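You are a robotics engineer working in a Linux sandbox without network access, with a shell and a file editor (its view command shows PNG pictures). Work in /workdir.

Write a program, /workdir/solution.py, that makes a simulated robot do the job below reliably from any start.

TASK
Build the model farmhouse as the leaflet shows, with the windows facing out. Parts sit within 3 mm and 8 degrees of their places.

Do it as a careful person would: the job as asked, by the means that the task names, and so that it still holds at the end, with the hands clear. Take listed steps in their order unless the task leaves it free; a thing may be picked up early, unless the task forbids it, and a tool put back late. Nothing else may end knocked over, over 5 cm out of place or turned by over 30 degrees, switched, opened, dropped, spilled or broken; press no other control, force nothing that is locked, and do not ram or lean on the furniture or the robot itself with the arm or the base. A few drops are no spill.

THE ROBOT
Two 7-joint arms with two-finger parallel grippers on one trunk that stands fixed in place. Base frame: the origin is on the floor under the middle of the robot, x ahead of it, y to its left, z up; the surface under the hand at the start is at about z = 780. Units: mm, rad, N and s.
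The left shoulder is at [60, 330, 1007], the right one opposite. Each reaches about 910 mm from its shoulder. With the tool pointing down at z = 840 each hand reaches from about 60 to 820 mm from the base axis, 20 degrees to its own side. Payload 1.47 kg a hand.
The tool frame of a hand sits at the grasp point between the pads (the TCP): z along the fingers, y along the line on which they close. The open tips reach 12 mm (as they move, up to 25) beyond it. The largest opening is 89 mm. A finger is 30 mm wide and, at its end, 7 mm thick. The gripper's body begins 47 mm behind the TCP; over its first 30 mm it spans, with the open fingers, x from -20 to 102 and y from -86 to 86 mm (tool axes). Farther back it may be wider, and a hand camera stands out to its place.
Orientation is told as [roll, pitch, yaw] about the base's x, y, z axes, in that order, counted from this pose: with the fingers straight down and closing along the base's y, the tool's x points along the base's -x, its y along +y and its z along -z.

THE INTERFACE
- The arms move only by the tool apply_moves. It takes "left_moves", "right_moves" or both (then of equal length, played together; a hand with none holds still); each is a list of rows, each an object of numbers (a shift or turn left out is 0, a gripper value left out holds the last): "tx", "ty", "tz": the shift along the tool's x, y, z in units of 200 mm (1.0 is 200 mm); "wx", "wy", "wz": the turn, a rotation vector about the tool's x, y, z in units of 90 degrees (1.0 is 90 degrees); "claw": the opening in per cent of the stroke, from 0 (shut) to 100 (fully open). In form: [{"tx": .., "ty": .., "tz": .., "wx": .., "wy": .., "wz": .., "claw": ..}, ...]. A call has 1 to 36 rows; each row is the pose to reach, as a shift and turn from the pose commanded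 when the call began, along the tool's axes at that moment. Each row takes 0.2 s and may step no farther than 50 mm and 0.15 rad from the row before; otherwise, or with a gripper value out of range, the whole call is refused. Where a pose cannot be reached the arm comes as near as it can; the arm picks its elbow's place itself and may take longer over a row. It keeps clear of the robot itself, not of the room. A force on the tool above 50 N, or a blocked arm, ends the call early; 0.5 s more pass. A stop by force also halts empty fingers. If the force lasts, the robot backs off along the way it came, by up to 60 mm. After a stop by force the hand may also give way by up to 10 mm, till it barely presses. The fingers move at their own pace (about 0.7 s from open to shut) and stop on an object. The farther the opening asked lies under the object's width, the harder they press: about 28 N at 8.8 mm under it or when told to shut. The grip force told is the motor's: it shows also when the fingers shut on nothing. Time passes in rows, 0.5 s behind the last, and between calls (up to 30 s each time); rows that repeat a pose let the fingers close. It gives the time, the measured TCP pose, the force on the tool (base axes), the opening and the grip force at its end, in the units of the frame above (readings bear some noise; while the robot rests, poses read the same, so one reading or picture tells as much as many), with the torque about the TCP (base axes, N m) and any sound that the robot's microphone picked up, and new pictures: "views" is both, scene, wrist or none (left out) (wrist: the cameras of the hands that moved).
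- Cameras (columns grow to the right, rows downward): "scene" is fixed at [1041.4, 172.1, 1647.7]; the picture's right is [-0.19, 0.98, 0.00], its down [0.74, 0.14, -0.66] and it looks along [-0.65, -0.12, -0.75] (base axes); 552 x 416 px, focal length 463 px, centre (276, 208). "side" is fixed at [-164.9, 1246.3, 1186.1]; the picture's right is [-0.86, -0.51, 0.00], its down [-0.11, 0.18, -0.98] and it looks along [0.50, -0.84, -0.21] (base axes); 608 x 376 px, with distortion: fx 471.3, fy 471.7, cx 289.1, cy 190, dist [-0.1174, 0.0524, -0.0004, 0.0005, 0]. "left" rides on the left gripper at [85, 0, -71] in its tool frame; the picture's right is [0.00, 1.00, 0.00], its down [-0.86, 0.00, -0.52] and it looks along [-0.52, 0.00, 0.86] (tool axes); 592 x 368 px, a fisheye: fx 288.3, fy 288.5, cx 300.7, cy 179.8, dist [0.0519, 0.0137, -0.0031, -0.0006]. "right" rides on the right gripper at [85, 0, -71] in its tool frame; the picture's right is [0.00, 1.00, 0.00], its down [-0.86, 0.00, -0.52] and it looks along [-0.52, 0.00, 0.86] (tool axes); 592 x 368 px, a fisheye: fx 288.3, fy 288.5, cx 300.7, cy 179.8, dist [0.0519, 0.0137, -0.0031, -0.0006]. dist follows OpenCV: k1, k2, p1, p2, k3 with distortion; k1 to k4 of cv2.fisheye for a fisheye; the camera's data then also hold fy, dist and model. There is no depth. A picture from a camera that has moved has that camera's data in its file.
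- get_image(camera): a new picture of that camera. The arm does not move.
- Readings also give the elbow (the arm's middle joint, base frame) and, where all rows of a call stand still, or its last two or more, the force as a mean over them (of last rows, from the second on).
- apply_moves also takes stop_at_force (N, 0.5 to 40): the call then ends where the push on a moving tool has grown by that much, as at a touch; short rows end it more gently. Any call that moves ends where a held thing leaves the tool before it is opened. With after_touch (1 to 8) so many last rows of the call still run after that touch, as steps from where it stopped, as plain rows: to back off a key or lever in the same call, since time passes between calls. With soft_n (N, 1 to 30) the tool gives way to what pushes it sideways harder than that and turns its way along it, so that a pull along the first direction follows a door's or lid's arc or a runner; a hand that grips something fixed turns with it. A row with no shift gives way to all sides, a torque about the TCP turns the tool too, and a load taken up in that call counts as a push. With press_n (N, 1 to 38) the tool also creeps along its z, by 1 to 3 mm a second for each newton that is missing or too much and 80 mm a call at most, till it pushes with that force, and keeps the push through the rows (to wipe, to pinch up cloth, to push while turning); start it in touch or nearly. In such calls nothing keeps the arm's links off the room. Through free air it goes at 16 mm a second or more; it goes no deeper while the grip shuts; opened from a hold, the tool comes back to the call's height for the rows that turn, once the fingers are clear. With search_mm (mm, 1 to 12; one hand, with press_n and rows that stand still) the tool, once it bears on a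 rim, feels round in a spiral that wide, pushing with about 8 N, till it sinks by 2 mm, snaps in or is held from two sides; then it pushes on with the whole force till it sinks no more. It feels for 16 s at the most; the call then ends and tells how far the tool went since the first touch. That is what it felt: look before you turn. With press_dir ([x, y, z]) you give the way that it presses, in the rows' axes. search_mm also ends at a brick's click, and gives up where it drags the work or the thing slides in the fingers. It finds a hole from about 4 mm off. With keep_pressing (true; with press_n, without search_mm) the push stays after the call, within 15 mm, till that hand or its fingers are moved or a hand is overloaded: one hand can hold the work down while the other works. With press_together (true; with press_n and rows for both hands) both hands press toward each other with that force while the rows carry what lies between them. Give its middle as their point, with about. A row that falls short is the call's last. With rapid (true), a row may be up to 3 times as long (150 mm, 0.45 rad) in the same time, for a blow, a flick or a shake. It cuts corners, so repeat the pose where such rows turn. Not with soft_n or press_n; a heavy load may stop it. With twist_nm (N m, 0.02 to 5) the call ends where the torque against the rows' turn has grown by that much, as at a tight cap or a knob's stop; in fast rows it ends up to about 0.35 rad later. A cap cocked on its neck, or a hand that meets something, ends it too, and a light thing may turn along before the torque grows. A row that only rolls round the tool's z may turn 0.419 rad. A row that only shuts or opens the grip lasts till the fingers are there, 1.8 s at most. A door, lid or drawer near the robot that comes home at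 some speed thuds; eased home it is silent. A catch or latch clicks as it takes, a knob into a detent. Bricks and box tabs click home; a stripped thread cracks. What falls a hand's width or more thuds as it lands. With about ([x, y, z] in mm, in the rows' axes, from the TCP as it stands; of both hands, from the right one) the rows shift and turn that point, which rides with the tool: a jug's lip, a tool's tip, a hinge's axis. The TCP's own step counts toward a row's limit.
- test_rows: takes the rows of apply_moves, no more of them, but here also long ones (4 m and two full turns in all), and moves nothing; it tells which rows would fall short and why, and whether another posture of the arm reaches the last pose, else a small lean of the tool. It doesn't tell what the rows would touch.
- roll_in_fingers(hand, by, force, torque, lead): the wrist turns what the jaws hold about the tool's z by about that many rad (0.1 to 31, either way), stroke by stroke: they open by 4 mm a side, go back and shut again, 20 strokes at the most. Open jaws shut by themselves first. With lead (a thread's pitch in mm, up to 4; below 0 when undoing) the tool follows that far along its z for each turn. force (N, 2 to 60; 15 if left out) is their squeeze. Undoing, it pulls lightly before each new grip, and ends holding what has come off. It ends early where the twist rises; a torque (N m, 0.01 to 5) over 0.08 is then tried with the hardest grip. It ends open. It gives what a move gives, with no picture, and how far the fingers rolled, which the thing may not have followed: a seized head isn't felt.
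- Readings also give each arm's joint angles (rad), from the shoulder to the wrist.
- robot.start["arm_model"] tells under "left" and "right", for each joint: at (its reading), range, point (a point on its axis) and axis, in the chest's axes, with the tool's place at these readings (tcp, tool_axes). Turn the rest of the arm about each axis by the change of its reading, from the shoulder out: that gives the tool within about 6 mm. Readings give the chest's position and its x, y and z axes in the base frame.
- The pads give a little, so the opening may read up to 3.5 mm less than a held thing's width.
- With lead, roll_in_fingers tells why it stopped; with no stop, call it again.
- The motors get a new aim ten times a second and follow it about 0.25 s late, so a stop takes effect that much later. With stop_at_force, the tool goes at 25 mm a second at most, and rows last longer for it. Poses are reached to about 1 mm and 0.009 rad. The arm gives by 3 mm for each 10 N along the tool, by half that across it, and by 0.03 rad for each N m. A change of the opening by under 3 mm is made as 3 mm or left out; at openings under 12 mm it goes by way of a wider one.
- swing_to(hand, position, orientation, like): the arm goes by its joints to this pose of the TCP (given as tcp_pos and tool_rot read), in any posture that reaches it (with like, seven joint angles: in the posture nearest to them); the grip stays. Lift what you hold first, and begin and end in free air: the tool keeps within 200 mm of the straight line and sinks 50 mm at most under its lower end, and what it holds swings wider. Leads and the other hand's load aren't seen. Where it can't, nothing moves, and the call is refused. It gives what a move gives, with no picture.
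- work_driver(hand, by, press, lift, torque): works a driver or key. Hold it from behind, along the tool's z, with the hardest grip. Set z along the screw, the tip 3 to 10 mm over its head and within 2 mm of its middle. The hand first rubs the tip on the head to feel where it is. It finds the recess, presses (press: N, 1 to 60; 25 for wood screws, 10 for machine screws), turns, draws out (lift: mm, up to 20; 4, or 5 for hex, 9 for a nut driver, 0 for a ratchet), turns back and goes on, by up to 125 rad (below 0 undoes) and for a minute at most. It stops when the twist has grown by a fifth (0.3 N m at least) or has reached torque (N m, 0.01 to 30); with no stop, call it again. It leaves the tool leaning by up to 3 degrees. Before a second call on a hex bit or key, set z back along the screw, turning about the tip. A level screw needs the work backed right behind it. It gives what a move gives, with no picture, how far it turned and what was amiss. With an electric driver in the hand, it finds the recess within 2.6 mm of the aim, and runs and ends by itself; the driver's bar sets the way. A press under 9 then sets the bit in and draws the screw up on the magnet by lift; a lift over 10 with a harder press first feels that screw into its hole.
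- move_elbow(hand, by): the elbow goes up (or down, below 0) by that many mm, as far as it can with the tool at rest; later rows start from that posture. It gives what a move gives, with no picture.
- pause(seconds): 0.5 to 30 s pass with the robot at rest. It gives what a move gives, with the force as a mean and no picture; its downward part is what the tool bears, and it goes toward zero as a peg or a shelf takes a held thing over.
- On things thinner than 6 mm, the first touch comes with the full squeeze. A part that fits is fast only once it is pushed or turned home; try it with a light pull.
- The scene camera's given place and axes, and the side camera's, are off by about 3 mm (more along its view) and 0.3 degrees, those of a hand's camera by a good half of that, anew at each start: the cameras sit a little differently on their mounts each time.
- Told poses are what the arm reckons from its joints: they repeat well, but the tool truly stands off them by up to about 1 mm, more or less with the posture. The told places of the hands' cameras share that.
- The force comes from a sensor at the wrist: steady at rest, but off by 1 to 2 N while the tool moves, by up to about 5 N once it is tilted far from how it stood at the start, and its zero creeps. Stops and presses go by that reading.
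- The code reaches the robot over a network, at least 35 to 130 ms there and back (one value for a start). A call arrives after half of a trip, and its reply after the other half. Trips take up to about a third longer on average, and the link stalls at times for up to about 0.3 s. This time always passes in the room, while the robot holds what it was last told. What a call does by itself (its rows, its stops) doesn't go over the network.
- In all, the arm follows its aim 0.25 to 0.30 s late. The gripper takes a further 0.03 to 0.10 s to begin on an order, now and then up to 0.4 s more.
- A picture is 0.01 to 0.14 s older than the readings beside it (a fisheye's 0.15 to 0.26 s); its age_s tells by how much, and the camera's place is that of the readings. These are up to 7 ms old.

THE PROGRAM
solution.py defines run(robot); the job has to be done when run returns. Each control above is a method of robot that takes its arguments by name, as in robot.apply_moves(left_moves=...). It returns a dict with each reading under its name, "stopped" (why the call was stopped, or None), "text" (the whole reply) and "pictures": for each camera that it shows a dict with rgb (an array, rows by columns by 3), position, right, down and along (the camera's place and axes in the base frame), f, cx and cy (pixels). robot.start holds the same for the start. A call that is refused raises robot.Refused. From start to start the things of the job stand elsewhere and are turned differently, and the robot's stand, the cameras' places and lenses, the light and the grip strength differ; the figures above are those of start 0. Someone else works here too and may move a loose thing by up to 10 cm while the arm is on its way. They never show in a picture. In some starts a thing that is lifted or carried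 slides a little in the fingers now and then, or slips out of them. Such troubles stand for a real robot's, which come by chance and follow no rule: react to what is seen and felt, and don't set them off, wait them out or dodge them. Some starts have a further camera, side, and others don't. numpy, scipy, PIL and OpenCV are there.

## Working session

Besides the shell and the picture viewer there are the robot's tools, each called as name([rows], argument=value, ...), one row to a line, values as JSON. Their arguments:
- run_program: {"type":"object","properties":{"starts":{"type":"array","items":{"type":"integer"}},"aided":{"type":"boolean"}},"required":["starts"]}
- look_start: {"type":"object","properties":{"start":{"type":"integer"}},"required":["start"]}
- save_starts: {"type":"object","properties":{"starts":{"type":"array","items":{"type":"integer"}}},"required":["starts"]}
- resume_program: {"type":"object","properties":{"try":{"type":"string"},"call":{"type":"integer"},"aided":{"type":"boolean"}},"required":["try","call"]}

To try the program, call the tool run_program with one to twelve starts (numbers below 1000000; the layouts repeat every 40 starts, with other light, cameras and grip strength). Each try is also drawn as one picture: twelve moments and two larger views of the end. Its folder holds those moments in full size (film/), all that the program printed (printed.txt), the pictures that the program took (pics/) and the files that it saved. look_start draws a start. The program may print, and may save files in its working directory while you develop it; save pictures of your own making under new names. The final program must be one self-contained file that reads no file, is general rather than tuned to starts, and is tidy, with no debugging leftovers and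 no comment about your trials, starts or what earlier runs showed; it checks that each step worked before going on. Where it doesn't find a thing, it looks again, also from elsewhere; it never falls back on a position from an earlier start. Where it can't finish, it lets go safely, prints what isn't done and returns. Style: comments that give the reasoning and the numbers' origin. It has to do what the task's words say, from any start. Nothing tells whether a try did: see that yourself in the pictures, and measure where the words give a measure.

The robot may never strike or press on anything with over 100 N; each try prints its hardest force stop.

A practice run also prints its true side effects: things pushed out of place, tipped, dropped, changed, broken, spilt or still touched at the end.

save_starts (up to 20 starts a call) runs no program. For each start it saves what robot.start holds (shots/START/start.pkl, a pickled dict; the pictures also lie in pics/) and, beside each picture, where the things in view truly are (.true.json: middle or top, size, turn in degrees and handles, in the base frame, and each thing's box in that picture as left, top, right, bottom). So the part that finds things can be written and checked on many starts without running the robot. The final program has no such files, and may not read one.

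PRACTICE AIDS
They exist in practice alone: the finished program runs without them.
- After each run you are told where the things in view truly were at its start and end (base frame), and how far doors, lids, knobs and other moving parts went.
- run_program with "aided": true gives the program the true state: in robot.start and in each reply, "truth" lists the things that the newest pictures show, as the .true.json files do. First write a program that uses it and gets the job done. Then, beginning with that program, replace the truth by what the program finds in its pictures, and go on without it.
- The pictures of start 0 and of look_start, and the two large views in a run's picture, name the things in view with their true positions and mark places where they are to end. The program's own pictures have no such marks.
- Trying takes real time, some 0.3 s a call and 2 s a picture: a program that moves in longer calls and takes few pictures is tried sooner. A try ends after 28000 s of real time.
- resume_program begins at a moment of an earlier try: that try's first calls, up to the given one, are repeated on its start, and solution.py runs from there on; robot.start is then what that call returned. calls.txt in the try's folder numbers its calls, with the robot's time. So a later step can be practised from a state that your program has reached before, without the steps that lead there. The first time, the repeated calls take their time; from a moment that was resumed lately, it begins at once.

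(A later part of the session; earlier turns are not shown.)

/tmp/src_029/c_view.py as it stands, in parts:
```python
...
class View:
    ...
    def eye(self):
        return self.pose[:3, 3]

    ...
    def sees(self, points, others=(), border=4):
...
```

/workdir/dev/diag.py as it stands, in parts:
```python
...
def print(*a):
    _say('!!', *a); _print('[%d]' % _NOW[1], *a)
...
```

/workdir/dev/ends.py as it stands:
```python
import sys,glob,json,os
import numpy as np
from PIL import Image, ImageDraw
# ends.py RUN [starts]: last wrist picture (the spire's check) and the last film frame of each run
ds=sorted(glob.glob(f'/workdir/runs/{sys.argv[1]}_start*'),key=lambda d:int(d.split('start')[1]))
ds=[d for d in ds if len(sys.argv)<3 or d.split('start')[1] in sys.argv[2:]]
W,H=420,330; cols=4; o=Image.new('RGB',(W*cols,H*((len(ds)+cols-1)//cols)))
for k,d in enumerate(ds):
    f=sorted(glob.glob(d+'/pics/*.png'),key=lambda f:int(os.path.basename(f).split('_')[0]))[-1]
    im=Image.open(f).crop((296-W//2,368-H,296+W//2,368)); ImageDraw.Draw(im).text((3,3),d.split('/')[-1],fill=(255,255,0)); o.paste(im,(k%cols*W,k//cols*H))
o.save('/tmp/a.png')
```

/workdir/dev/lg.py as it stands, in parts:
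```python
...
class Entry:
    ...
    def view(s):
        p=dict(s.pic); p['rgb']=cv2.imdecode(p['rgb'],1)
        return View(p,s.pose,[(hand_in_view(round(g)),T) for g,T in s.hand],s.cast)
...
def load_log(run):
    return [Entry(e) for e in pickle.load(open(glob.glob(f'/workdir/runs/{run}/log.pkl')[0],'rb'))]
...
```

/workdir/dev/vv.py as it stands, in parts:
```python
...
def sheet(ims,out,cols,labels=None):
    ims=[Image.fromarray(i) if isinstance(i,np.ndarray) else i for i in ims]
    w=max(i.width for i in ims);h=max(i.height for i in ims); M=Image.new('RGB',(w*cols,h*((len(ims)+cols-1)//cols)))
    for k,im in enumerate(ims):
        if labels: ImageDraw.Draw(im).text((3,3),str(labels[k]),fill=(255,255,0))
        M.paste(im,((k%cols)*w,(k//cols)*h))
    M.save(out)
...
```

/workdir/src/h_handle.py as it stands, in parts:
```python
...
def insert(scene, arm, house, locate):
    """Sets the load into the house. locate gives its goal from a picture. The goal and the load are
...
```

run_program(starts=[40,41,42,43,44,45,47,48])

```text
start 40: the program ran to its end; ended at 917 s after 448 calls; force stops 0; side effects: none; picture: runs/031_start40/film.png
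truly, at the start (base frame, mm): farmhouse base middle [447.0, 55.0, 817.0], turned -90.0 degrees; model balcony middle [387.0, -96.0, 800.0], turned 119.0 degrees; model water trough middle [317.0, 23.0, 798.0], turned 38.0 degrees; long beam middle [369.0, 487.0, 798.0], turned 4.0 degrees; long beam middle [357.0, 449.0, 798.0], turned 0.0 degrees; short beam middle [358.0, 326.0, 798.0], turned 0.0 degrees; short beam middle [358.0, 285.0, 798.0], turned 0.0 degrees; window beam middle [466.0, 440.0, 798.0], turned -90.0 degrees; window beam middle [467.0, 275.0, 798.0], turned -90.0 degrees; short beam middle [358.0, 244.0, 798.0], turned 0.0 degrees; short beam middle [358.0, 203.0, 798.0], turned 0.0 degrees; long beam middle [357.0, 408.0, 798.0], turned 0.0 degrees; long beam middle [357.0, 367.0, 798.0], turned 0.0 degrees; short beam middle [555.0, 484.0, 798.0], turned -164.0 degrees; short beam middle [548.0, 309.0, 798.0], turned -66.0 degrees; model gable middle [313.0, -321.0, 809.0], turned -90.0 degrees
truly, at the end (base frame, mm): farmhouse base middle [448.0, 55.0, 817.0], turned -90.0 degrees; model balcony middle [404.0, 55.0, 848.0], turned -90.0 degrees; model water trough middle [410.0, -24.0, 805.0], turned 90.0 degrees; long beam middle [426.0, 55.0, 846.0], turned -90.0 degrees; long beam middle [498.0, 56.0, 846.0], turned -90.0 degrees; short beam middle [461.0, 10.0, 890.0], turned 0.0 degrees; short beam middle [462.0, 102.0, 873.0], turned 1.0 degrees; window beam middle [499.0, 56.0, 864.0], turned 90.0 degrees; window beam middle [426.0, 55.0, 864.0], turned -90.0 degrees; short beam middle [462.0, 10.0, 873.0], turned 1.0 degrees; short beam middle [462.0, 102.0, 855.0], turned 0.0 degrees; long beam middle [426.0, 56.0, 881.0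], turned -90.0 degrees; long beam middle [498.0, 56.0, 881.0], turned -90.0 degrees; short beam middle [462.0, 102.0, 890.0], turned -180.0 degrees; short beam middle [462.0, 9.0, 855.0], turned -180.0 degrees; model gable middle [497.0, 56.0, 911.0], turned -90.0 degrees
[47] the balcony is no longer where it was

start 41: the program ran to its end; ended at 922 s after 453 calls; force stops 0; side effects: none; picture: runs/031_start41/film.png
truly, at the start (base frame, mm): farmhouse base middle [447.0, -143.0, 817.0], turned -90.0 degrees; model balcony middle [435.0, -332.0, 800.0], turned 111.0 degrees; model water trough middle [295.0, -74.0, 798.0], turned 148.0 degrees; long beam middle [358.0, 292.0, 798.0], turned 0.0 degrees; long beam middle [358.0, 251.0, 798.0], turned 0.0 degrees; short beam middle [358.0, 128.0, 798.0], turned 0.0 degrees; short beam middle [358.0, 87.0, 798.0], turned 0.0 degrees; window beam middle [467.0, 242.0, 798.0], turned -90.0 degrees; window beam middle [451.0, 93.0, 798.0], turned -98.0 degrees; short beam middle [358.0, 46.0, 798.0], turned 0.0 degrees; short beam middle [358.0, 5.0, 798.0], turned 0.0 degrees; long beam middle [572.0, 293.0, 787.0], turned -84.0 degrees; long beam middle [358.0, 169.0, 798.0], turned 0.0 degrees; short beam middle [558.0, 172.0, 798.0], turned 173.0 degrees; short beam middle [518.0, 29.0, 798.0], turned -72.0 degrees; model gable middle [311.0, -518.0, 809.0], turned -90.0 degrees
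truly, at the end (base frame, mm): farmhouse base middle [447.0, -142.0, 817.0], turned -90.0 degrees; model balcony middle [403.0, -142.0, 848.0], turned -89.0 degrees; model water trough middle [409.0, -222.0, 805.0], turned 90.0 degrees; long beam middle [426.0, -143.0, 881.0], turned -90.0 degrees; long beam middle [425.0, -143.0, 846.0], turned -90.0 degrees; short beam middle [462.0, -188.0, 890.0], turned 0.0 degrees; short beam middle [462.0, -188.0, 873.0], turned 0.0 degrees; window beam middle [498.0, -142.0, 864.0], turned 90.0 degrees; window beam middle [425.0, -143.0, 864.0], turned -90.0 degrees; short beam middle [461.0, -97.0, 855.0], turned 0.0 degrees; short beam middle [461.0, -189.0, 855.0], turned 0.0 degrees; long beam middle [498.0, -142.0, 881.0], turned 90.0 degrees; long beam middle [497.0, -143.0, 846.0], turned -90.0 degrees; short beam middle [462.0, -96.0, 890.0], turned -180.0 degrees; short beam middle [461.0, -96.0, 873.0], turned 0.0 degrees; model gable middle [498.0, -143.0, 911.0], turned -90.0 degrees

start 42: the program ran to its end; ended at 952 s after 478 calls; force stops 0; side effects: none; picture: runs/031_start42/film.png
truly, at the start (base frame, mm): farmhouse base middle [451.0, -100.0, 817.0], turned -90.0 degrees; model balcony middle [287.0, -271.0, 800.0], turned 87.0 degrees; model water trough middle [309.0, -189.0, 798.0], turned -150.0 degrees; long beam middle [362.0, 335.0, 798.0], turned 0.0 degrees; long beam middle [362.0, 294.0, 798.0], turned 0.0 degrees; short beam middle [362.0, 171.0, 798.0], turned 0.0 degrees; short beam middle [362.0, 130.0, 798.0], turned 0.0 degrees; window beam middle [471.0, 285.0, 798.0], turned -90.0 degrees; window beam middle [471.0, 103.0, 798.0], turned 91.0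 degrees; short beam middle [362.0, 89.0, 798.0], turned 0.0 degrees; short beam middle [362.0, 48.0, 798.0], turned 0.0 degrees; long beam middle [362.0, 253.0, 798.0], turned 0.0 degrees; long beam middle [362.0, 212.0, 798.0], turned 0.0 degrees; short beam middle [552.0, 268.0, 798.0], turned -70.0 degrees; short beam middle [520.0, 120.0, 798.0], turned -90.0 degrees; model gable middle [315.0, -475.0, 809.0], turned -90.0 degrees
truly, at the end (base frame, mm): farmhouse base middle [451.0, -100.0, 817.0], turned -90.0 degrees; model balcony middle [407.0, -100.0, 848.0], turned -89.0 degrees; model water trough middle [412.0, -180.0, 805.0], turned -90.0 degrees; long beam middle [429.0, -101.0, 881.0], turned -90.0 degrees; long beam middle [501.0, -101.0, 881.0], turned 90.0 degrees; short beam middle [465.0, -54.0, 890.0], turned 0.0 degrees; short beam middle [465.0, -147.0, 890.0], turned 0.0 degrees; window beam middle [429.0, -100.0, 864.0], turned -90.0 degrees; window beam middle [502.0, -100.0, 864.0], turned 90.0 degrees; short beam middle [465.0, -54.0, 855.0], turned 0.0 degrees; short beam middle [465.0, -146.0, 855.0], turned 0.0 degrees; long beam middle [501.0, -100.0, 846.0], turned -90.0 degrees; long beam middle [428.0, -100.0, 846.0], turned 90.0 degrees; short beam middle [465.0, -146.0, 873.0], turned 180.0 degrees; short beam middle [465.0, -54.0, 873.0], turned 180.0 degrees; model gable middle [429.0, -100.0, 911.0], turned 90.0 degrees

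start 43: the program ran to its end; ended at 2397 s after 1028 calls; force stops 0; side effects: none; picture: runs/031_start43/film.png
truly, at the start (base frame, mm): farmhouse base middle [701.0, -100.0, 817.0], turned -90.0 degrees; model balcony middle [568.0, -219.0, 800.0], turned -156.0 degrees; model water trough middle [788.0, -331.0, 798.0], turned -178.0 degrees; long beam middle [612.0, 335.0, 798.0], turned 0.0 degrees; long beam middle [612.0, 294.0, 798.0], turned 0.0 degrees; short beam middle [612.0, 171.0, 798.0], turned 0.0 degrees; short beam middle [588.0, -54.0, 798.0], turned -109.0 degrees; window beam middle [721.0, 285.0, 798.0], turned -90.0 degrees; window beam middle [721.0, 120.0, 798.0], turned -90.0 degrees; short beam middle [616.0, 58.0, 798.0], turned 47.0 degrees; short beam middle [540.0, -5.0, 798.0], turned -89.0 degrees; long beam middle [612.0, 253.0, 798.0], turned 0.0 degrees; long beam middle [612.0, 212.0, 798.0], turned 0.0 degrees; short beam middle [783.0, 336.0, 798.0], turned -80.0 degrees; short beam middle [770.0, 120.0, 798.0], turned -90.0 degrees; model gable middle [565.0, -475.0, 809.0], turned -90.0 degrees
truly, at the end (base frame, mm): farmhouse base middle [701.0, -100.0, 817.0], turned -90.0 degrees; model balcony middle [656.0, -100.0, 848.0], turned -90.0 degrees; model water trough middle [663.0, -180.0, 805.0], turned 90.0 degrees; long beam middle [678.0, -101.0, 882.0], turned 90.0 degrees; long beam middle [750.0, -100.0, 882.0], turned -90.0 degrees; short beam middle [714.0, -54.0, 873.0], turned 0.0 degrees; short beam middle [714.0, -146.0, 873.0], turned -180.0 degrees; window beam middle [751.0, -100.0, 864.0], turned 90.0 degrees; window beam middle [677.0, -100.0, 864.0], turned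 -91.0 degrees; short beam middle [714.0, -54.0, 855.0], turned 0.0 degrees; short beam middle [714.0, -146.0, 855.0], turned 180.0 degrees; long beam middle [678.0, -100.0, 846.0], turned 90.0 degrees; long beam middle [750.0, -100.0, 846.0], turned 90.0 degrees; short beam middle [783.0, 336.0, 798.0], turned -80.0 degrees; short beam middle [714.0, -147.0, 891.0], turned 180.0 degrees; model gable middle [565.0, -475.0, 809.0], turned -90.0 degrees
[127] the left arm has no way to where it is needed
[376] no way was found to bring a window beam to its place
[538] the right arm has no way to where it is needed
[671] the left arm has no way to where it is needed
[675] the left arm has no way to where it is needed
[1025] Not done: no short beam is to be seen. Still to be set in: short beam, gable, gable, roof, turret, chimney, spire.

start 44: the program ran to its end; ended at 1129 s after 557 calls; force stops 0; side effects: none; picture: runs/031_start44/film.png
truly, at the start (base frame, mm): farmhouse base middle [443.0, 9.0, 817.0], turned -90.0 degrees; model balcony middle [291.0, -5.0, 800.0], turned -91.0 degrees; model water trough middle [326.0, 30.0, 798.0], turned -27.0 degrees; long beam middle [361.0, 485.0, 787.0], turned -5.0 degrees; long beam middle [352.0, 403.0, 798.0], turned 0.0 degrees; short beam middle [353.0, 280.0, 798.0], turned 0.0 degrees; short beam middle [353.0, 239.0, 798.0], turned 0.0 degrees; window beam middle [462.0, 394.0, 798.0], turned -90.0 degrees; window beam middle [462.0, 229.0, 798.0], turned -90.0 degrees; short beam middle [353.0, 198.0, 798.0], turned 0.0 degrees; short beam middle [324.0, 141.0, 798.0], turned 4.0 degrees; long beam middle [352.0, 362.0, 798.0], turned 0.0 degrees; long beam middle [353.0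, 321.0, 798.0], turned 0.0 degrees; short beam middle [549.0, 425.0, 798.0], turned -161.0 degrees; short beam middle [557.0, 235.0, 796.0], turned -167.0 degrees; model gable middle [441.0, -236.0, 809.0], turned -180.0 degrees
truly, at the end (base frame, mm): farmhouse base middle [442.0, 9.0, 817.0], turned -90.0 degrees; model balcony middle [398.0, 8.0, 848.0], turned -88.0 degrees; model water trough middle [404.0, -72.0, 805.0], turned -90.0 degrees; long beam middle [492.0, 10.0, 881.0], turned 90.0 degrees; long beam middle [420.0, 9.0, 846.0], turned -90.0 degrees; short beam middle [457.0, -36.0, 890.0], turned 0.0 degrees; short beam middle [457.0, 55.0, 873.0], turned 0.0 degrees; window beam middle [493.0, 9.0, 864.0], turned 90.0 degrees; window beam middle [420.0, 9.0, 864.0], turned -90.0 degrees; short beam middle [456.0, 55.0, 855.0], turned 0.0 degrees; short beam middle [457.0, -37.0, 855.0], turned 0.0 degrees; long beam middle [492.0, 9.0, 846.0], turned -90.0 degrees; long beam middle [420.0, 9.0, 881.0], turned -90.0 degrees; short beam middle [456.0, 55.0, 890.0], turned -180.0 degrees; short beam middle [457.0, -37.0, 873.0], turned 180.0 degrees; model gable middle [493.0, 9.0, 911.0], turned -90.0 degrees
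[65] the left arm was stopped on its way (stopped in row 4 (left hand): the held thing left the tool; the commanded pose is now the measured one)
[468] the roof is no longer where it was

start 45: the program ran to its end; ended at 1140 s after 558 calls; force stops 0; side effects: none; picture: runs/031_start45/film.png
truly, at the start (base frame, mm): farmhouse base middle [499.0, -55.0, 817.0], turned 0.0 degrees; model balcony middle [398.0, -236.0, 800.0], turned 125.0 degrees; model water trough middle [493.0, -206.0, 798.0], turned 3.0 degrees; long beam middle [412.0, 385.0, 798.0], turned 0.0 degrees; long beam middle [412.0, 344.0, 798.0], turned 0.0 degrees; short beam middle [381.0, 230.0, 798.0], turned 175.0 degrees; short beam middle [412.0, 180.0, 798.0], turned 0.0 degrees; window beam middle [521.0, 335.0, 798.0], turned -90.0 degrees; window beam middle [521.0, 155.0, 798.0], turned -89.0 degrees; short beam middle [347.0, -10.0, 798.0], turned -106.0 degrees; short beam middle [412.0, 98.0, 798.0], turned 0.0 degrees; long beam middle [412.0, 303.0, 798.0], turned 0.0 degrees; long beam middle [412.0, 262.0, 798.0], turned 0.0 degrees; short beam middle [600.0, 347.0, 798.0], turned 39.0 degrees; short beam middle [559.0, 118.0, 798.0], turned -87.0 degrees; model gable middle [366.0, -346.0, 809.0], turned -68.0 degrees
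truly, at the end (base frame, mm): farmhouse base middle [499.0, -55.0, 817.0], turned 0.0 degrees; model balcony middle [500.0, -99.0, 848.0], turned -2.0 degrees; model water trough middle [580.0, -93.0, 805.0], turned 0.0 degrees; long beam middle [500.0, -76.0, 881.0], turned 0.0 degrees; long beam middle [499.0, -5.0, 846.0], turned 0.0 degrees; short beam middle [546.0, -40.0, 890.0], turned 90.0 degrees; short beam middle [546.0, -41.0, 873.0], turned -90.0 degrees; window beam middle [499.0, -4.0, 864.0], turned -180.0 degrees; window beam middle [500.0, -77.0, 864.0], turned 0.0 degrees; short beam middle [454.0, -40.0, 855.0], turned -89.0 degrees; short beam middle [454.0, -40.0, 890.0], turned -90.0 degrees; long beam middle [500.0, -4.0, 881.0], turned 0.0 degrees; long beam middle [500.0, -77.0, 846.0], turned 0.0 degrees; short beam middle [454.0, -40.0, 873.0], turned 90.0 degrees; short beam middle [546.0, -40.0, 855.0], turned -89.0 degrees; model gable middle [500.0, -3.0, 911.0], turned 180.0 degrees
[91] the left arm was stopped (stopped in row 4 (left hand): the held thing left the tool; the commanded pose is now the measured one)
[276] the left arm was stopped on its way (stopped in row 7 (left hand): the held thing left the tool; the commanded pose is now the measured one)
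[412] the left arm was stopped (stopped in row 5 (left hand): the force on the tool changed by as much as was asked; the commanded pose now lies on the row's line, as far along as the tool got)
[415] the left arm was stopped (stopped in row 4 (left hand): the force on the tool changed by as much as was asked; the commanded pose now lies on the row's line, as far along as the tool got)
[419] something lies where the gable was to be set down
[423] something lies where the gable was to be set down
[425] the left arm was stopped on its way (stopped in row 8 (left hand): the held thing left the tool; the commanded pose is now the measured one)

start 47: the program ran to its end; ended at 1028 s after 479 calls; force stops 0; side effects: none; picture: runs/031_start47/film.png
truly, at the start (base frame, mm): farmhouse base middle [501.0, -50.0, 817.0], turned -90.0 degrees; model balcony middle [382.0, -263.0, 800.0], turned -89.0 degrees; model water trough middle [413.0, -186.0, 798.0], turned -125.0 degrees; long beam middle [412.0, 385.0, 798.0], turned 0.0 degrees; long beam middle [412.0, 344.0, 798.0], turned 0.0 degrees; short beam middle [602.0, 317.0, 798.0], turned -58.0 degrees; short beam middle [412.0, 180.0, 798.0], turned 0.0 degrees; window beam middle [505.0, 416.0, 797.0], turned 90.0 degrees; window beam middle [498.0, 80.0, 798.0], turned 8.0 degrees; short beam middle [412.0, 139.0, 798.0], turned 0.0 degrees; short beam middle [372.0, -11.0, 798.0], turned 111.0 degrees; long beam middle [412.0, 303.0, 798.0], turned 0.0 degrees; long beam middle [412.0, 262.0, 798.0], turned 0.0 degrees; short beam middle [535.0, 369.0, 798.0], turned -89.0 degrees; short beam middle [570.0, 170.0, 798.0], turned -90.0 degrees; model gable middle [365.0, -425.0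, 809.0], turned -90.0 degrees
truly, at the end (base frame, mm): farmhouse base middle [501.0, -50.0, 817.0], turned -90.0 degrees; model balcony middle [457.0, -50.0, 848.0], turned -88.0 degrees; model water trough middle [464.0, -129.0, 805.0], turned -90.0 degrees; long beam middle [479.0, -51.0, 881.0], turned -90.0 degrees; long beam middle [551.0, -51.0, 881.0], turned -90.0 degrees; short beam middle [515.0, -5.0, 890.0], turned 0.0 degrees; short beam middle [515.0, -4.0, 855.0], turned 0.0 degrees; window beam middle [478.0, -51.0, 864.0], turned -90.0 degrees; window beam middle [552.0, -51.0, 864.0], turned 90.0 degrees; short beam middle [515.0, -96.0, 855.0], turned 0.0 degrees; short beam middle [515.0, -97.0, 873.0], turned 0.0 degrees; long beam middle [551.0, -50.0, 846.0], turned -90.0 degrees; long beam middle [479.0, -50.0, 846.0], turned -90.0 degrees; short beam middle [515.0, -5.0, 873.0], turned -180.0 degrees; short beam middle [515.0, -97.0, 890.0], turned -180.0 degrees; model gable middle [552.0, -50.0, 911.0], turned -90.0 degrees
[54] the fingers have no room to set the balcony in as they hold it

start 48: the program ran to its end; ended at 969 s after 472 calls; force stops 0; side effects: none; picture: runs/031_start48/film.png
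truly, at the start (base frame, mm): farmhouse base middle [513.0, -195.0, 817.0], turned 85.0 degrees; model balcony middle [403.0, -406.0, 800.0], turned -78.0 degrees; model water trough middle [355.0, -253.0, 798.0], turned -16.0 degrees; long beam middle [412.0, 285.0, 798.0], turned 0.0 degrees; long beam middle [412.0, 244.0, 798.0], turned 0.0 degrees; short beam middle [412.0, 121.0, 798.0], turned 0.0 degrees; short beam middle [412.0, 80.0, 798.0], turned 0.0 degrees; window beam middle [521.0, 235.0, 798.0], turned -90.0 degrees; window beam middle [521.0, 70.0, 798.0], turned -90.0 degrees; short beam middle [412.0, 39.0, 798.0], turned 0.0 degrees; short beam middle [380.0, -23.0, 798.0], turned 30.0 degrees; long beam middle [412.0, 203.0, 798.0], turned 0.0 degrees; long beam middle [412.0, 162.0, 798.0], turned 0.0 degrees; short beam middle [606.0, 164.0, 798.0], turned 3.0 degrees; short beam middle [552.0, 45.0, 798.0], turned 92.0 degrees; model gable middle [365.0, -525.0, 809.0], turned -90.0 degrees
truly, at the end (base frame, mm): farmhouse base middle [522.0, -264.0, 817.0], turned 85.0 degrees; model balcony middle [567.0, -267.0, 848.0], turned 85.0 degrees; model water trough middle [567.0, -188.0, 805.0], turned -95.0 degrees; long beam middle [474.0, -259.0, 881.0], turned -95.0 degrees; long beam middle [545.0, -265.0, 881.0], turned -95.0 degrees; short beam middle [514.0, -216.0, 890.0], turned -5.0 degrees; short beam middle [514.0, -216.0, 873.0], turned -5.0 degrees; window beam middle [473.0, -258.0, 864.0], turned -96.0 degrees; window beam middle [546.0, -265.0, 864.0], turned 85.0 degrees; short beam middle [505.0, -308.0, 855.0], turned -5.0 degrees; short beam middle [513.0, -216.0, 855.0], turned -5.0 degrees; long beam middle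 [544.0, -266.0, 846.0], turned -96.0 degrees; long beam middle [473.0, -259.0, 846.0], turned -96.0 degrees; short beam middle [505.0, -308.0, 890.0], turned 175.0 degrees; short beam middle [505.0, -307.0, 873.0], turned -6.0 degrees; model gable middle [474.0, -258.0, 911.0], turned -96.0 degrees
[36] the base is no longer where it was
```

```bash
cd /workdir && grep -v test_rows runs/031_start43/diag.txt | grep -E 'FIND|DETECT|!!|EASE|GRASP|DRAG|HAND' | cut -c1-170 | head -90
```

```text
[  49| 29] DETECT long beam cpu 4 0.38 at 612 294 797 up 0.00 -0.00 1.00
[  49| 29] DETECT short beam cpu 13
[  49| 29] FIND 12 views; missing ['long beam', 'long beam', 'short beam']
[ 130| 60] DETECT long beam cpu 3
[ 130| 60] DETECT short beam cpu 11
[ 130| 60] FIND 12 views; missing ['long beam', 'long beam', 'short beam']
[ 130| 60] EASE trough 788 -332 798 up 0.00 -0.00 1.00
[ 164| 62] GRASP right trough at 788 -332 798 cost 13.4 gap 50 tilt 45/45 lean 0 tip -6 0 11 -> 580 -158 789 real 325
[ 202| 82] GRASP right trough at 580 -157 799 cost 0.5 gap 54 tilt 0/0 lean 0 tip 4 0 6 -> 663 -181 797 real 365
[ 231| 98] GRASP right balcony at 568 -220 800 cost 0.6 gap 80 tilt 0/0 lean 0 tip 0 0 9 -> 658 -101 838 real 400
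[ 274|120] GRASP left long beam at 612 253 797 cost 7.4 gap 22 tilt 15/15 lean 0 tip -1 0 -3 -> 565 -203 798 real 449
[ 294|127] !! the left arm has no way to where it is needed
[ 340|150] DETECT long beam cpu 14 0.39 at 685 81 798 up 0.00 -0.00 1.00
[ 340|150] DETECT long beam cpu 0
[ 340|150] DETECT short beam cpu 1
[ 340|150] FIND 5 views; missing ['long beam', 'long beam', 'short beam']
[ 401|179] DETECT long beam cpu 3
[ 401|179] DETECT short beam cpu 12
[ 401|179] FIND 12 views; missing ['long beam', 'long beam', 'short beam']
[ 473|207] DETECT long beam cpu 3
[ 473|207] DETECT short beam cpu 11
[ 473|207] FIND 12 views; missing ['long beam', 'long beam', 'short beam']
[ 473|207] GRASP left long beam at 685 81 798 cost 2.2 gap 22 tilt 15/15 lean 0 tip -1 0 -3 -> 565 -203 798 real 683
[ 537|224] GRASP right long beam at 564 -203 799 cost 1.4 gap 22 tilt 0/0 lean 0 tip 0 0 -3 -> 680 -101 847 real 724
[ 597|254] GRASP left long beam at 612 212 798 cost 3.3 gap 22 tilt 0/0 lean 0 tip 0 0 -7 -> 625 127 798 real 780
[ 634|271] GRASP right long beam at 625 127 798 cost 4.9 gap 22 tilt 15/15 lean 0 tip -15 0 -5 -> 751 -102 847 real 808
[ 671|290] GRASP right short beam at 541 -5 798 cost 1.2 gap 22 tilt 15/15 lean 0 tip 1 0 -5 -> 716 -147 856 real 844
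[ 709|312] GRASP right short beam at 616 58 798 cost 1.3 gap 22 tilt 15/16 lean 0 tip 1 0 -3 -> 716 -55 856 real 881
[ 752|334] GRASP left window beam at 721 120 798 cost 2.1 gap 23 tilt 15/15 lean 0 tip -18 -1 -4 -> 609 53 798 real 917
[ 788|350] GRASP right window beam at 610 52 798 cost 1.6 gap 23 tilt 0/1 lean 0 tip -15 -1 -6 -> 679 -100 864 real 946
[ 842|376] !! no way was found to bring a window beam to its place
[ 880|393] DETECT long beam cpu 13 0.40 at 612 335 798 up -0.00 0.00 1.00 0.39 at 612 294 798 up 0.00 -0.00 1.00 0.37 at 722 285 799 up 0.00 -0.00 1.00
[ 880|393] DETECT short beam cpu 4
[ 880|393] FIND 5 views; missing ['short beam']
[ 993|437] DETECT short beam cpu 13
[ 993|437] FIND 12 views; missing ['short beam']
[1091|473] DETECT short beam cpu 10
[1091|473] FIND 12 views; missing ['short beam']
[1091|473] EASE window beam 722 285 799 up 0.00 -0.00 1.00
[1091|473] GRASP left window beam at 722 285 799 cost 4.3 gap 23 tilt 0/0 lean 0 tip 23 -1 -7 -> 564 67 798 real 1221
[1153|490] GRASP right window beam at 565 68 800 cost 3.7 gap 23 tilt 15/15 lean 0 tip -17 -1 -6 -> 751 -101 866 real 1267
[1191|512] GRASP right short beam at 588 -54 799 cost 2.0 gap 22 tilt 15/15 lean 0 tip 0 0 -0 -> 715 -147 874 real 1304
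[1225|531] GRASP right short beam at 612 171 798 cost 2.8 gap 22 tilt 15/16 lean 0 tip 1 0 -5 -> 715 -55 874 real 1334
[1240|538] !! the right arm has no way to where it is needed
[1280|560] DETECT short beam cpu 15 0.49 at 565 -48 799 up -0.00 -0.00 1.00
[1280|560] DETECT short beam cpu 0
[1280|560] FIND 5 views; missing ['short beam']
[1399|606] DETECT short beam cpu 12
[1399|606] FIND 12 views; missing ['short beam']
[1479|637] DETECT short beam cpu 11
[1479|637] FIND 12 views; missing ['short beam']
[1507|639] GRASP right short beam at 564 -47 798 cost 2.2 gap 22 tilt 15/16 lean 0 tip 1 0 -5 -> 715 -55 874 real 1577
[1552|660] GRASP left long beam at 612 335 798 cost 9.5 gap 22 tilt 0/0 lean 0 tip 0 0 -6 -> 565 -53 798 real 1617
[1571|671] !! the left arm has no way to where it is needed
[1571|675] !! the left arm has no way to where it is needed
[1613|697] DETECT long beam cpu 12 0.45 at 565 23 798 up 0.00 -0.00 1.00
[1613|697] DETECT short beam cpu 0
[1613|697] FIND 5 views; missing ['short beam']
[1667|725] DETECT short beam cpu 12
[1667|725] FIND 12 views; missing ['short beam']
[1735|753] DETECT short beam cpu 11
[1735|753] FIND 12 views; missing ['short beam']
[1763|755] GRASP right long beam at 565 23 798 cost 1.5 gap 22 tilt 0/0 lean 0 tip 0 0 -7 -> 679 -100 882 real 1841
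[1806|779] GRASP left long beam at 612 294 798 cost 7.3 gap 22 tilt 0/0 lean 0 tip 0 0 -7 -> 610 82 798 real 1896
[1846|796] GRASP right long beam at 609 82 799 cost 5.4 gap 22 tilt 30/30 lean 0 tip 1 0 -1 -> 751 -101 883 real 1941
[1889|818] GRASP left short beam at 770 120 798 cost 5.9 gap 22 tilt 30/30 lean 0 tip -12 0 0 -> 625 67 798 real 1996
[1923|835] GRASP right short beam at 624 67 798 cost 1.6 gap 22 tilt 15/16 lean 0 tip 1 0 -5 -> 714 -147 892 real 2032
[1996|881] DETECT short beam cpu 13
[1996|881] FIND 12 views; missing ['short beam']
[2067|909] DETECT short beam cpu 12
[2067|909] FIND 12 views; missing ['short beam']
[2137|937] DETECT short beam cpu 13
[2137|937] FIND 12 views; missing ['short beam']
[2208|965] DETECT short beam cpu 11
[2208|965] FIND 12 views; missing ['short beam']
[2294|997] DETECT short beam cpu 12
[2294|997] FIND 12 views; missing ['short beam']
[2363|1025] DETECT short beam cpu 11
[2363|1025] FIND 12 views; missing ['short beam']
[2363|1025] !! Not done: no short beam is to be seen. Still to be set in: short beam, gable, gable, roof, turret, chimney, spire.
```

```bash
cd /workdir && grep -v test_rows runs/031_start45/diag.txt | awk -F'[|\\]]' '$2>=395 && $2<=470' | cut -c1-190; rm -f /tmp/a.png; python dev/ends.py 031
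```

```text
[ 797|395]   peck 0.2 tool-xy 0.1 0.1 yaw 0.2 row 16
[ 797|395]   straight 0 0.1 -0.2 -0.5 / 0.1 -0.4 0.2 -> 0.1 -0.2 -0.5 / 0.1 -0.4 0.2 F 0.8 0.1 0.2
[ 804|400]   track 0.44 0.3 -0.8 -0.1 / -0.0 0.0 -0.0
[ 804|400]   seat gable 0.46 max 1.0 z -0.6..-0.2 slant 45
[ 804|400] PLACED gable seen off by 0.1 0.5 -0.4 / 0.6 -0.1 0.3 house 499.8 -41.1 789.3 0.3
[ 811|403]   swing right -74 -> -14 0.0 0.0 0.5 / 0.1 0.1 0.2
[ 811|403] GRASP left gable at 366 -346 809 cost 2.0 gap 22 tilt 15/15 lean 0 tip -1 0 10 -> 500 -4 891 real 1024
[ 819|405]   confirm gable 0.64 0.5 0.5 0.7 / -0.2 -0.1 -0.1
[ 824|407]   lower -0.5 off -0.6 -0.6 0.0 / -0.2 0.2 0.1 F -0.3 -0.6 -0.6 -
[ 830|411]   confirm house 0.36 -0.4 1.1 -0.4 / -0.1 0.2 -0.0
[ 830|411]   load 0.16 0.2 -0.5 -0.3 / 0.2 0.1 -0.6 gap 14.0
[ 830|411]   track 0.36 -0.1 -0.0 0.0 / -0.0 0.1 -0.0
[ 833|412] !! the left arm was stopped (stopped in row 5 (left hand): the force on the tool changed by as much as was asked; the commanded pose now lies on the row's line, as far along as th
[ 836|414]   load 0.18 -0.0 -0.2 -0.8 / -0.1 -0.5 -0.2 gap 14.0
[ 838|415] !! the left arm was stopped (stopped in row 4 (left hand): the force on the tool changed by as much as was asked; the commanded pose now lies on the row's line, as far along as th
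[ 840|417]   load 0.26 -2.3 -0.0 2.2 / -0.1 7.9 -0.1 gap 14.0
[ 842|419]   lower 25.9 off -0.8 -0.7 -0.0 / 0.0 0.3 0.2 F -0.3 -0.9 -0.2 stopped in row 2 
[ 842|419] !! something lies where the gable was to be set down
[ 847|421]   load 0.22 0.4 -0.2 6.3 / -0.1 14.8 0.1 gap 14.0
[ 850|423]   lower 24.9 off 0.1 -0.4 -0.0 / 0.1 -0.3 -0.1 F -0.6 -0.5 -0.8 stopped in row 2 
[ 850|423] !! something lies where the gable was to be set down
[ 852|425]   STOPPED stopped in row 8 (left hand): the held thing left the tool; the commanded pose is now the measured one
[ 852|425] !! the left arm was stopped on its way (stopped in row 8 (left hand): the held thing left the tool; the commanded pose is now the measured one)
[ 882|440] DETECT gable cpu 18 0.60 at 491 91 798 up -0.00 1.00 0.00
[ 882|440] FIND 5 views; missing []
[ 882|440] EASE gable 491 91 798 up -0.00 1.00 0.00
[ 882|440] HANDOVER? gable
[ 907|442] GRASP right gable at 491 91 798 cost 6.7 gap 48 tilt 0/45 lean 0 tip -0 -7 20 -> 400 -2 974 real 1126
[ 913|444]   confirm gable 0.66 0.2 -0.2 -0.9 / 0.6 -0.4 -0.1
[ 918|446]   lower 0.3 off -0.2 0.3 0.0 / -0.2 0.0 0.0 F 0.1 -0.1 -0.1 -
[ 924|450]   load 0.53 -0.4 -0.2 0.7 / 0.1 0.4 0.0 gap 40.4
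[ 924|450] GRASP left gable at 400 13 988 cost 6.5 gap 22 tilt 46/15 lean 0 tip -36 0 15 -> 514 99 789 real 1143
[ 930|452]   confirm gable 0.51 1.0 0.5 0.4 / 0.0 -0.2 -0.2
[ 934|454]   lower 0.4 off -0.7 0.2 -0.2 / -0.1 -0.2 0.1 F -1.1 0.0 -1.3 -
[ 950|462]   load 0.17 -1.5 -0.2 1.0 / -0.1 -0.4 0.3 gap 14.0
[ 954|464]   lower 0.1 off -0.2 -0.4 0.0 / -0.2 -0.1 0.2 F -0.8 -0.8 -0.5 stopped in row 13
[ 960|468]   confirm gable 0.56 0.6 -0.2 -0.6 / 0.1 -0.1 0.1
[ 960|468] GRASP left gable at 515 98 809 cost 0.3 gap 22 tilt 0/1 lean 0 tip 0 0 8 -> 499 -3 890 real 1179
[ 966|470]   confirm gable 0.60 -0.7 0.4 -0.3 / -0.0 0.2 -0.1
```

View /tmp/a.png

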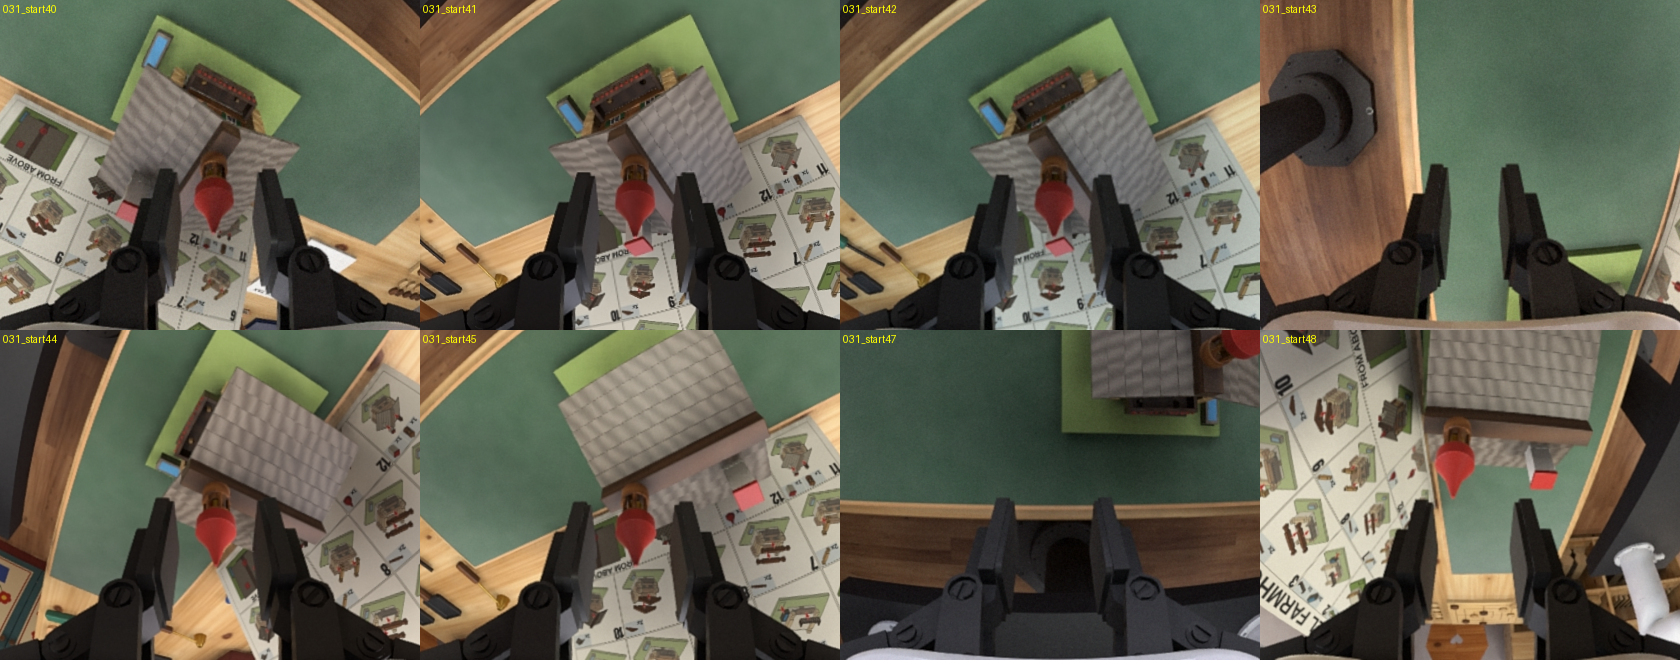

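```bash
cd /workdir && rm -f /tmp/a.png; cat > /tmp/v.py <<'E'
import sys; sys.path.insert(0,'/workdir/dev')
from lg import *
ims=[];lab=[]
L=load_log('031_start43')
for call in (29,60):
    E=[e for e in L if e.what=='find' and e.call==call]
    for e in E:
        if e.view.eye[1]>130:
            ims.append(Image.fromarray(e.view.rgb).resize((474,294))); lab.append(f'{call} {e.view.eye.round()} {e.view.sees(np.array([[783,336,807.]]))}')
print(E[0].board[:3,3], E[0].cast, E[-1].cast)
sheet(ims,'/tmp/a.png',3,lab)
E
python /tmp/v.py; cp /tmp/a.png /tmp/b.png; rm /tmp/a.png; python dev/lg.py 031_start45 405,411,414,417,421 130 1.8 1
```

```text
[ 669.67552308 -292.65175358  788.99774652] [ 0.2108812   0.03591109 -0.04184165] [ 0.37834945  0.11590027 -0.08188058]
```

View /tmp/b.png

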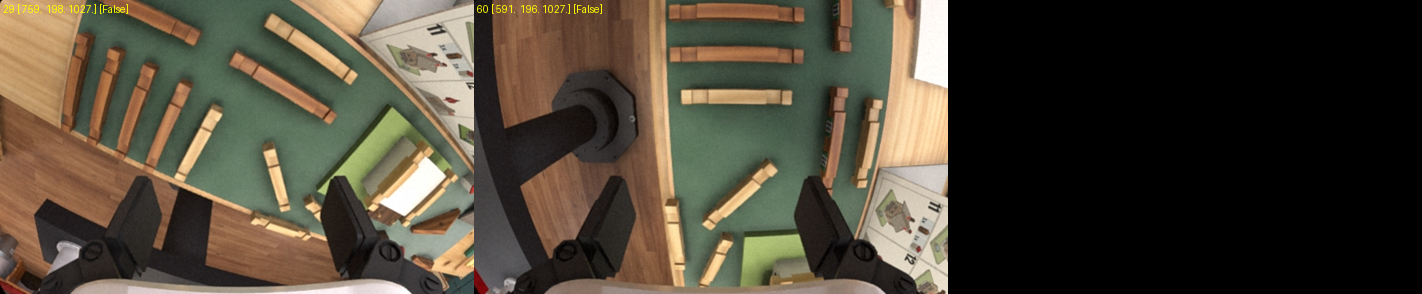

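View /tmp/a.png

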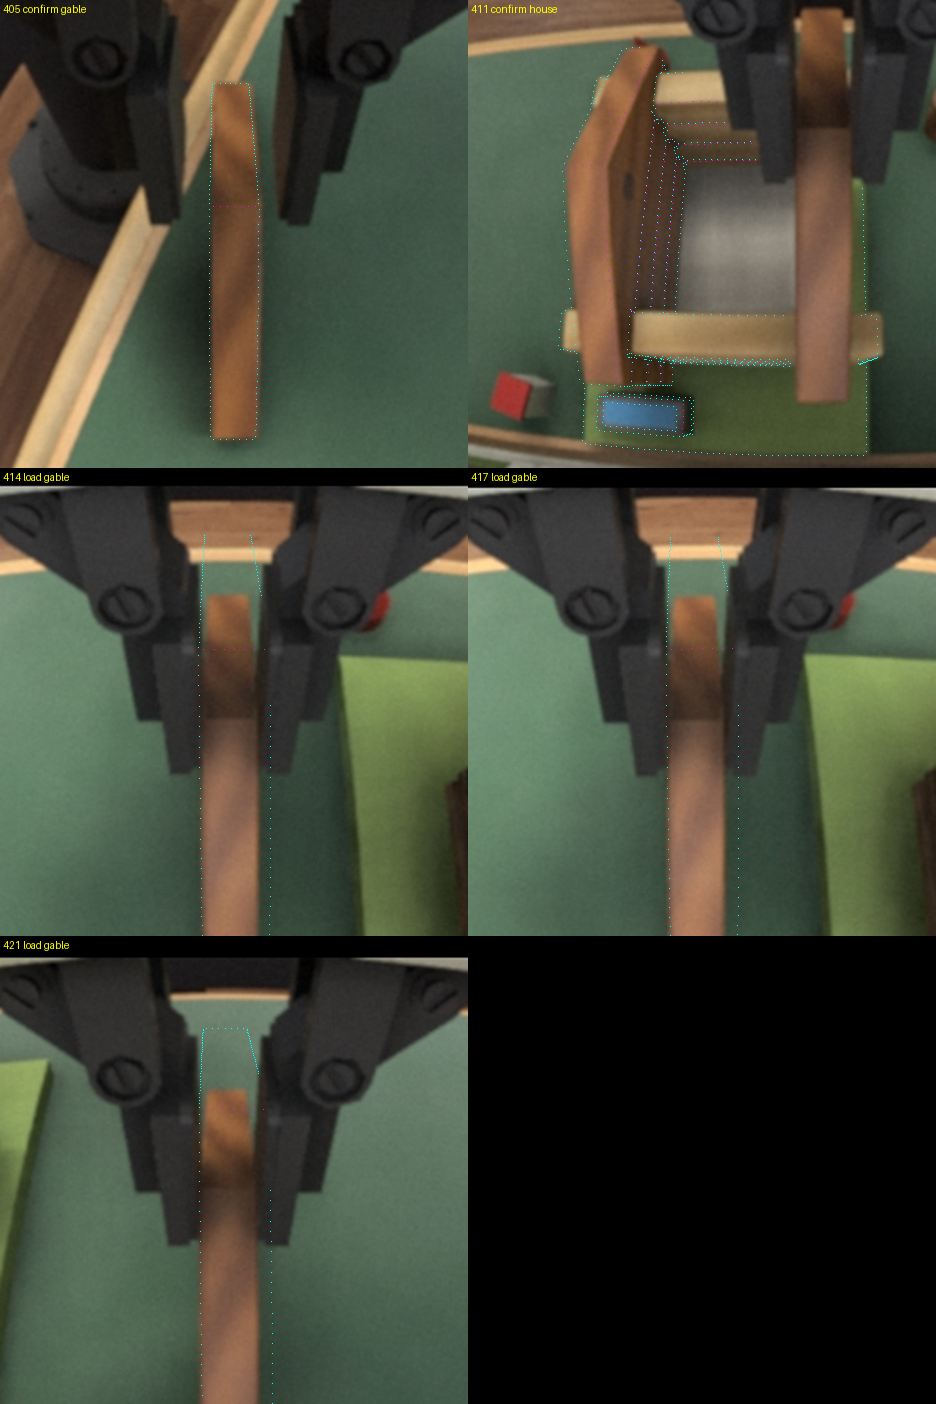

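```bash
cd /workdir && ls shots | tr '\n' ' '; ls runs/031_start43/pics | head -5; rm -f /tmp/a.png; cat > /tmp/v.py <<'E'
import sys; sys.path.insert(0,'/workdir/dev')
from lg import *
fs=sorted(glob.glob('/workdir/runs/031_start43/pics/000_*.png'))
sheet([Image.open(f).convert('RGB').resize((592,368)) for f in fs],'/tmp/a.png',2,[f[-14:] for f in fs])
E
python /tmp/v.py
```

```text
0 1 10 11 12 13 14 15 16 17 18 19 2 20 21 22 23 24 25 26 27 28 29 3 4 5 6 7 8 9 000_left.json
000_left.png
000_right.json
000_right.png
000_scene.json
```

save_starts(starts=[43,83,123,163,40,41,42,44,45,46,47,48,49,50,51,52,53,54,55,56])

```text
shots/43: start.pkl, pics/000_scene.true.json, pics/000_right.true.json, pics/000_left.true.json, pics/000_side.true.json
shots/83: start.pkl, pics/000_scene.true.json, pics/000_right.true.json, pics/000_left.true.json, pics/000_side.true.json
shots/123: start.pkl, pics/000_scene.true.json, pics/000_right.true.json, pics/000_left.true.json, pics/000_side.true.json
shots/163: start.pkl, pics/000_scene.true.json, pics/000_right.true.json, pics/000_left.true.json, pics/000_side.true.json
shots/40: start.pkl, pics/000_scene.true.json, pics/000_right.true.json, pics/000_left.true.json, pics/000_side.true.json
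shots/41: start.pkl, pics/000_scene.true.json, pics/000_right.true.json, pics/000_left.true.json, pics/000_side.true.json
shots/42: start.pkl, pics/000_scene.true.json, pics/000_right.true.json, pics/000_left.true.json, pics/000_side.true.json
shots/44: start.pkl, pics/000_scene.true.json, pics/000_right.true.json, pics/000_left.true.json, pics/000_side.true.json
shots/45: start.pkl, pics/000_scene.true.json, pics/000_right.true.json, pics/000_left.true.json, pics/000_side.true.json
shots/46: start.pkl, pics/000_scene.true.json, pics/000_right.true.json, pics/000_left.true.json, pics/000_side.true.json
shots/47: start.pkl, pics/000_scene.true.json, pics/000_right.true.json, pics/000_left.true.json, pics/000_side.true.json
shots/48: start.pkl, pics/000_scene.true.json, pics/000_right.true.json, pics/000_left.true.json, pics/000_side.true.json
shots/49: start.pkl, pics/000_scene.true.json, pics/000_right.true.json, pics/000_left.true.json, pics/000_side.true.json
shots/50: start.pkl, pics/000_scene.true.json, pics/000_right.true.json, pics/000_left.true.json, pics/000_side.true.json
shots/51: start.pkl, pics/000_scene.true.json, pics/000_right.true.json, pics/000_left.true.json, pics/000_side.true.json
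shots/52: start.pkl, pics/000_scene.true.json, pics/000_right.true.json, pics/000_left.true.json, pics/000_side.true.json
shots/53: start.pkl, pics/000_scene.true.json, pics/000_right.true.json, pics/000_left.true.json, pics/000_side.true.json
shots/54: start.pkl, pics/000_scene.true.json, pics/000_right.true.json, pics/000_left.true.json, pics/000_side.true.json
shots/55: start.pkl, pics/000_scene.true.json, pics/000_right.true.json, pics/000_left.true.json, pics/000_side.true.json
shots/56: start.pkl, pics/000_scene.true.json, pics/000_right.true.json, pics/000_left.true.json, pics/000_side.true.json
```

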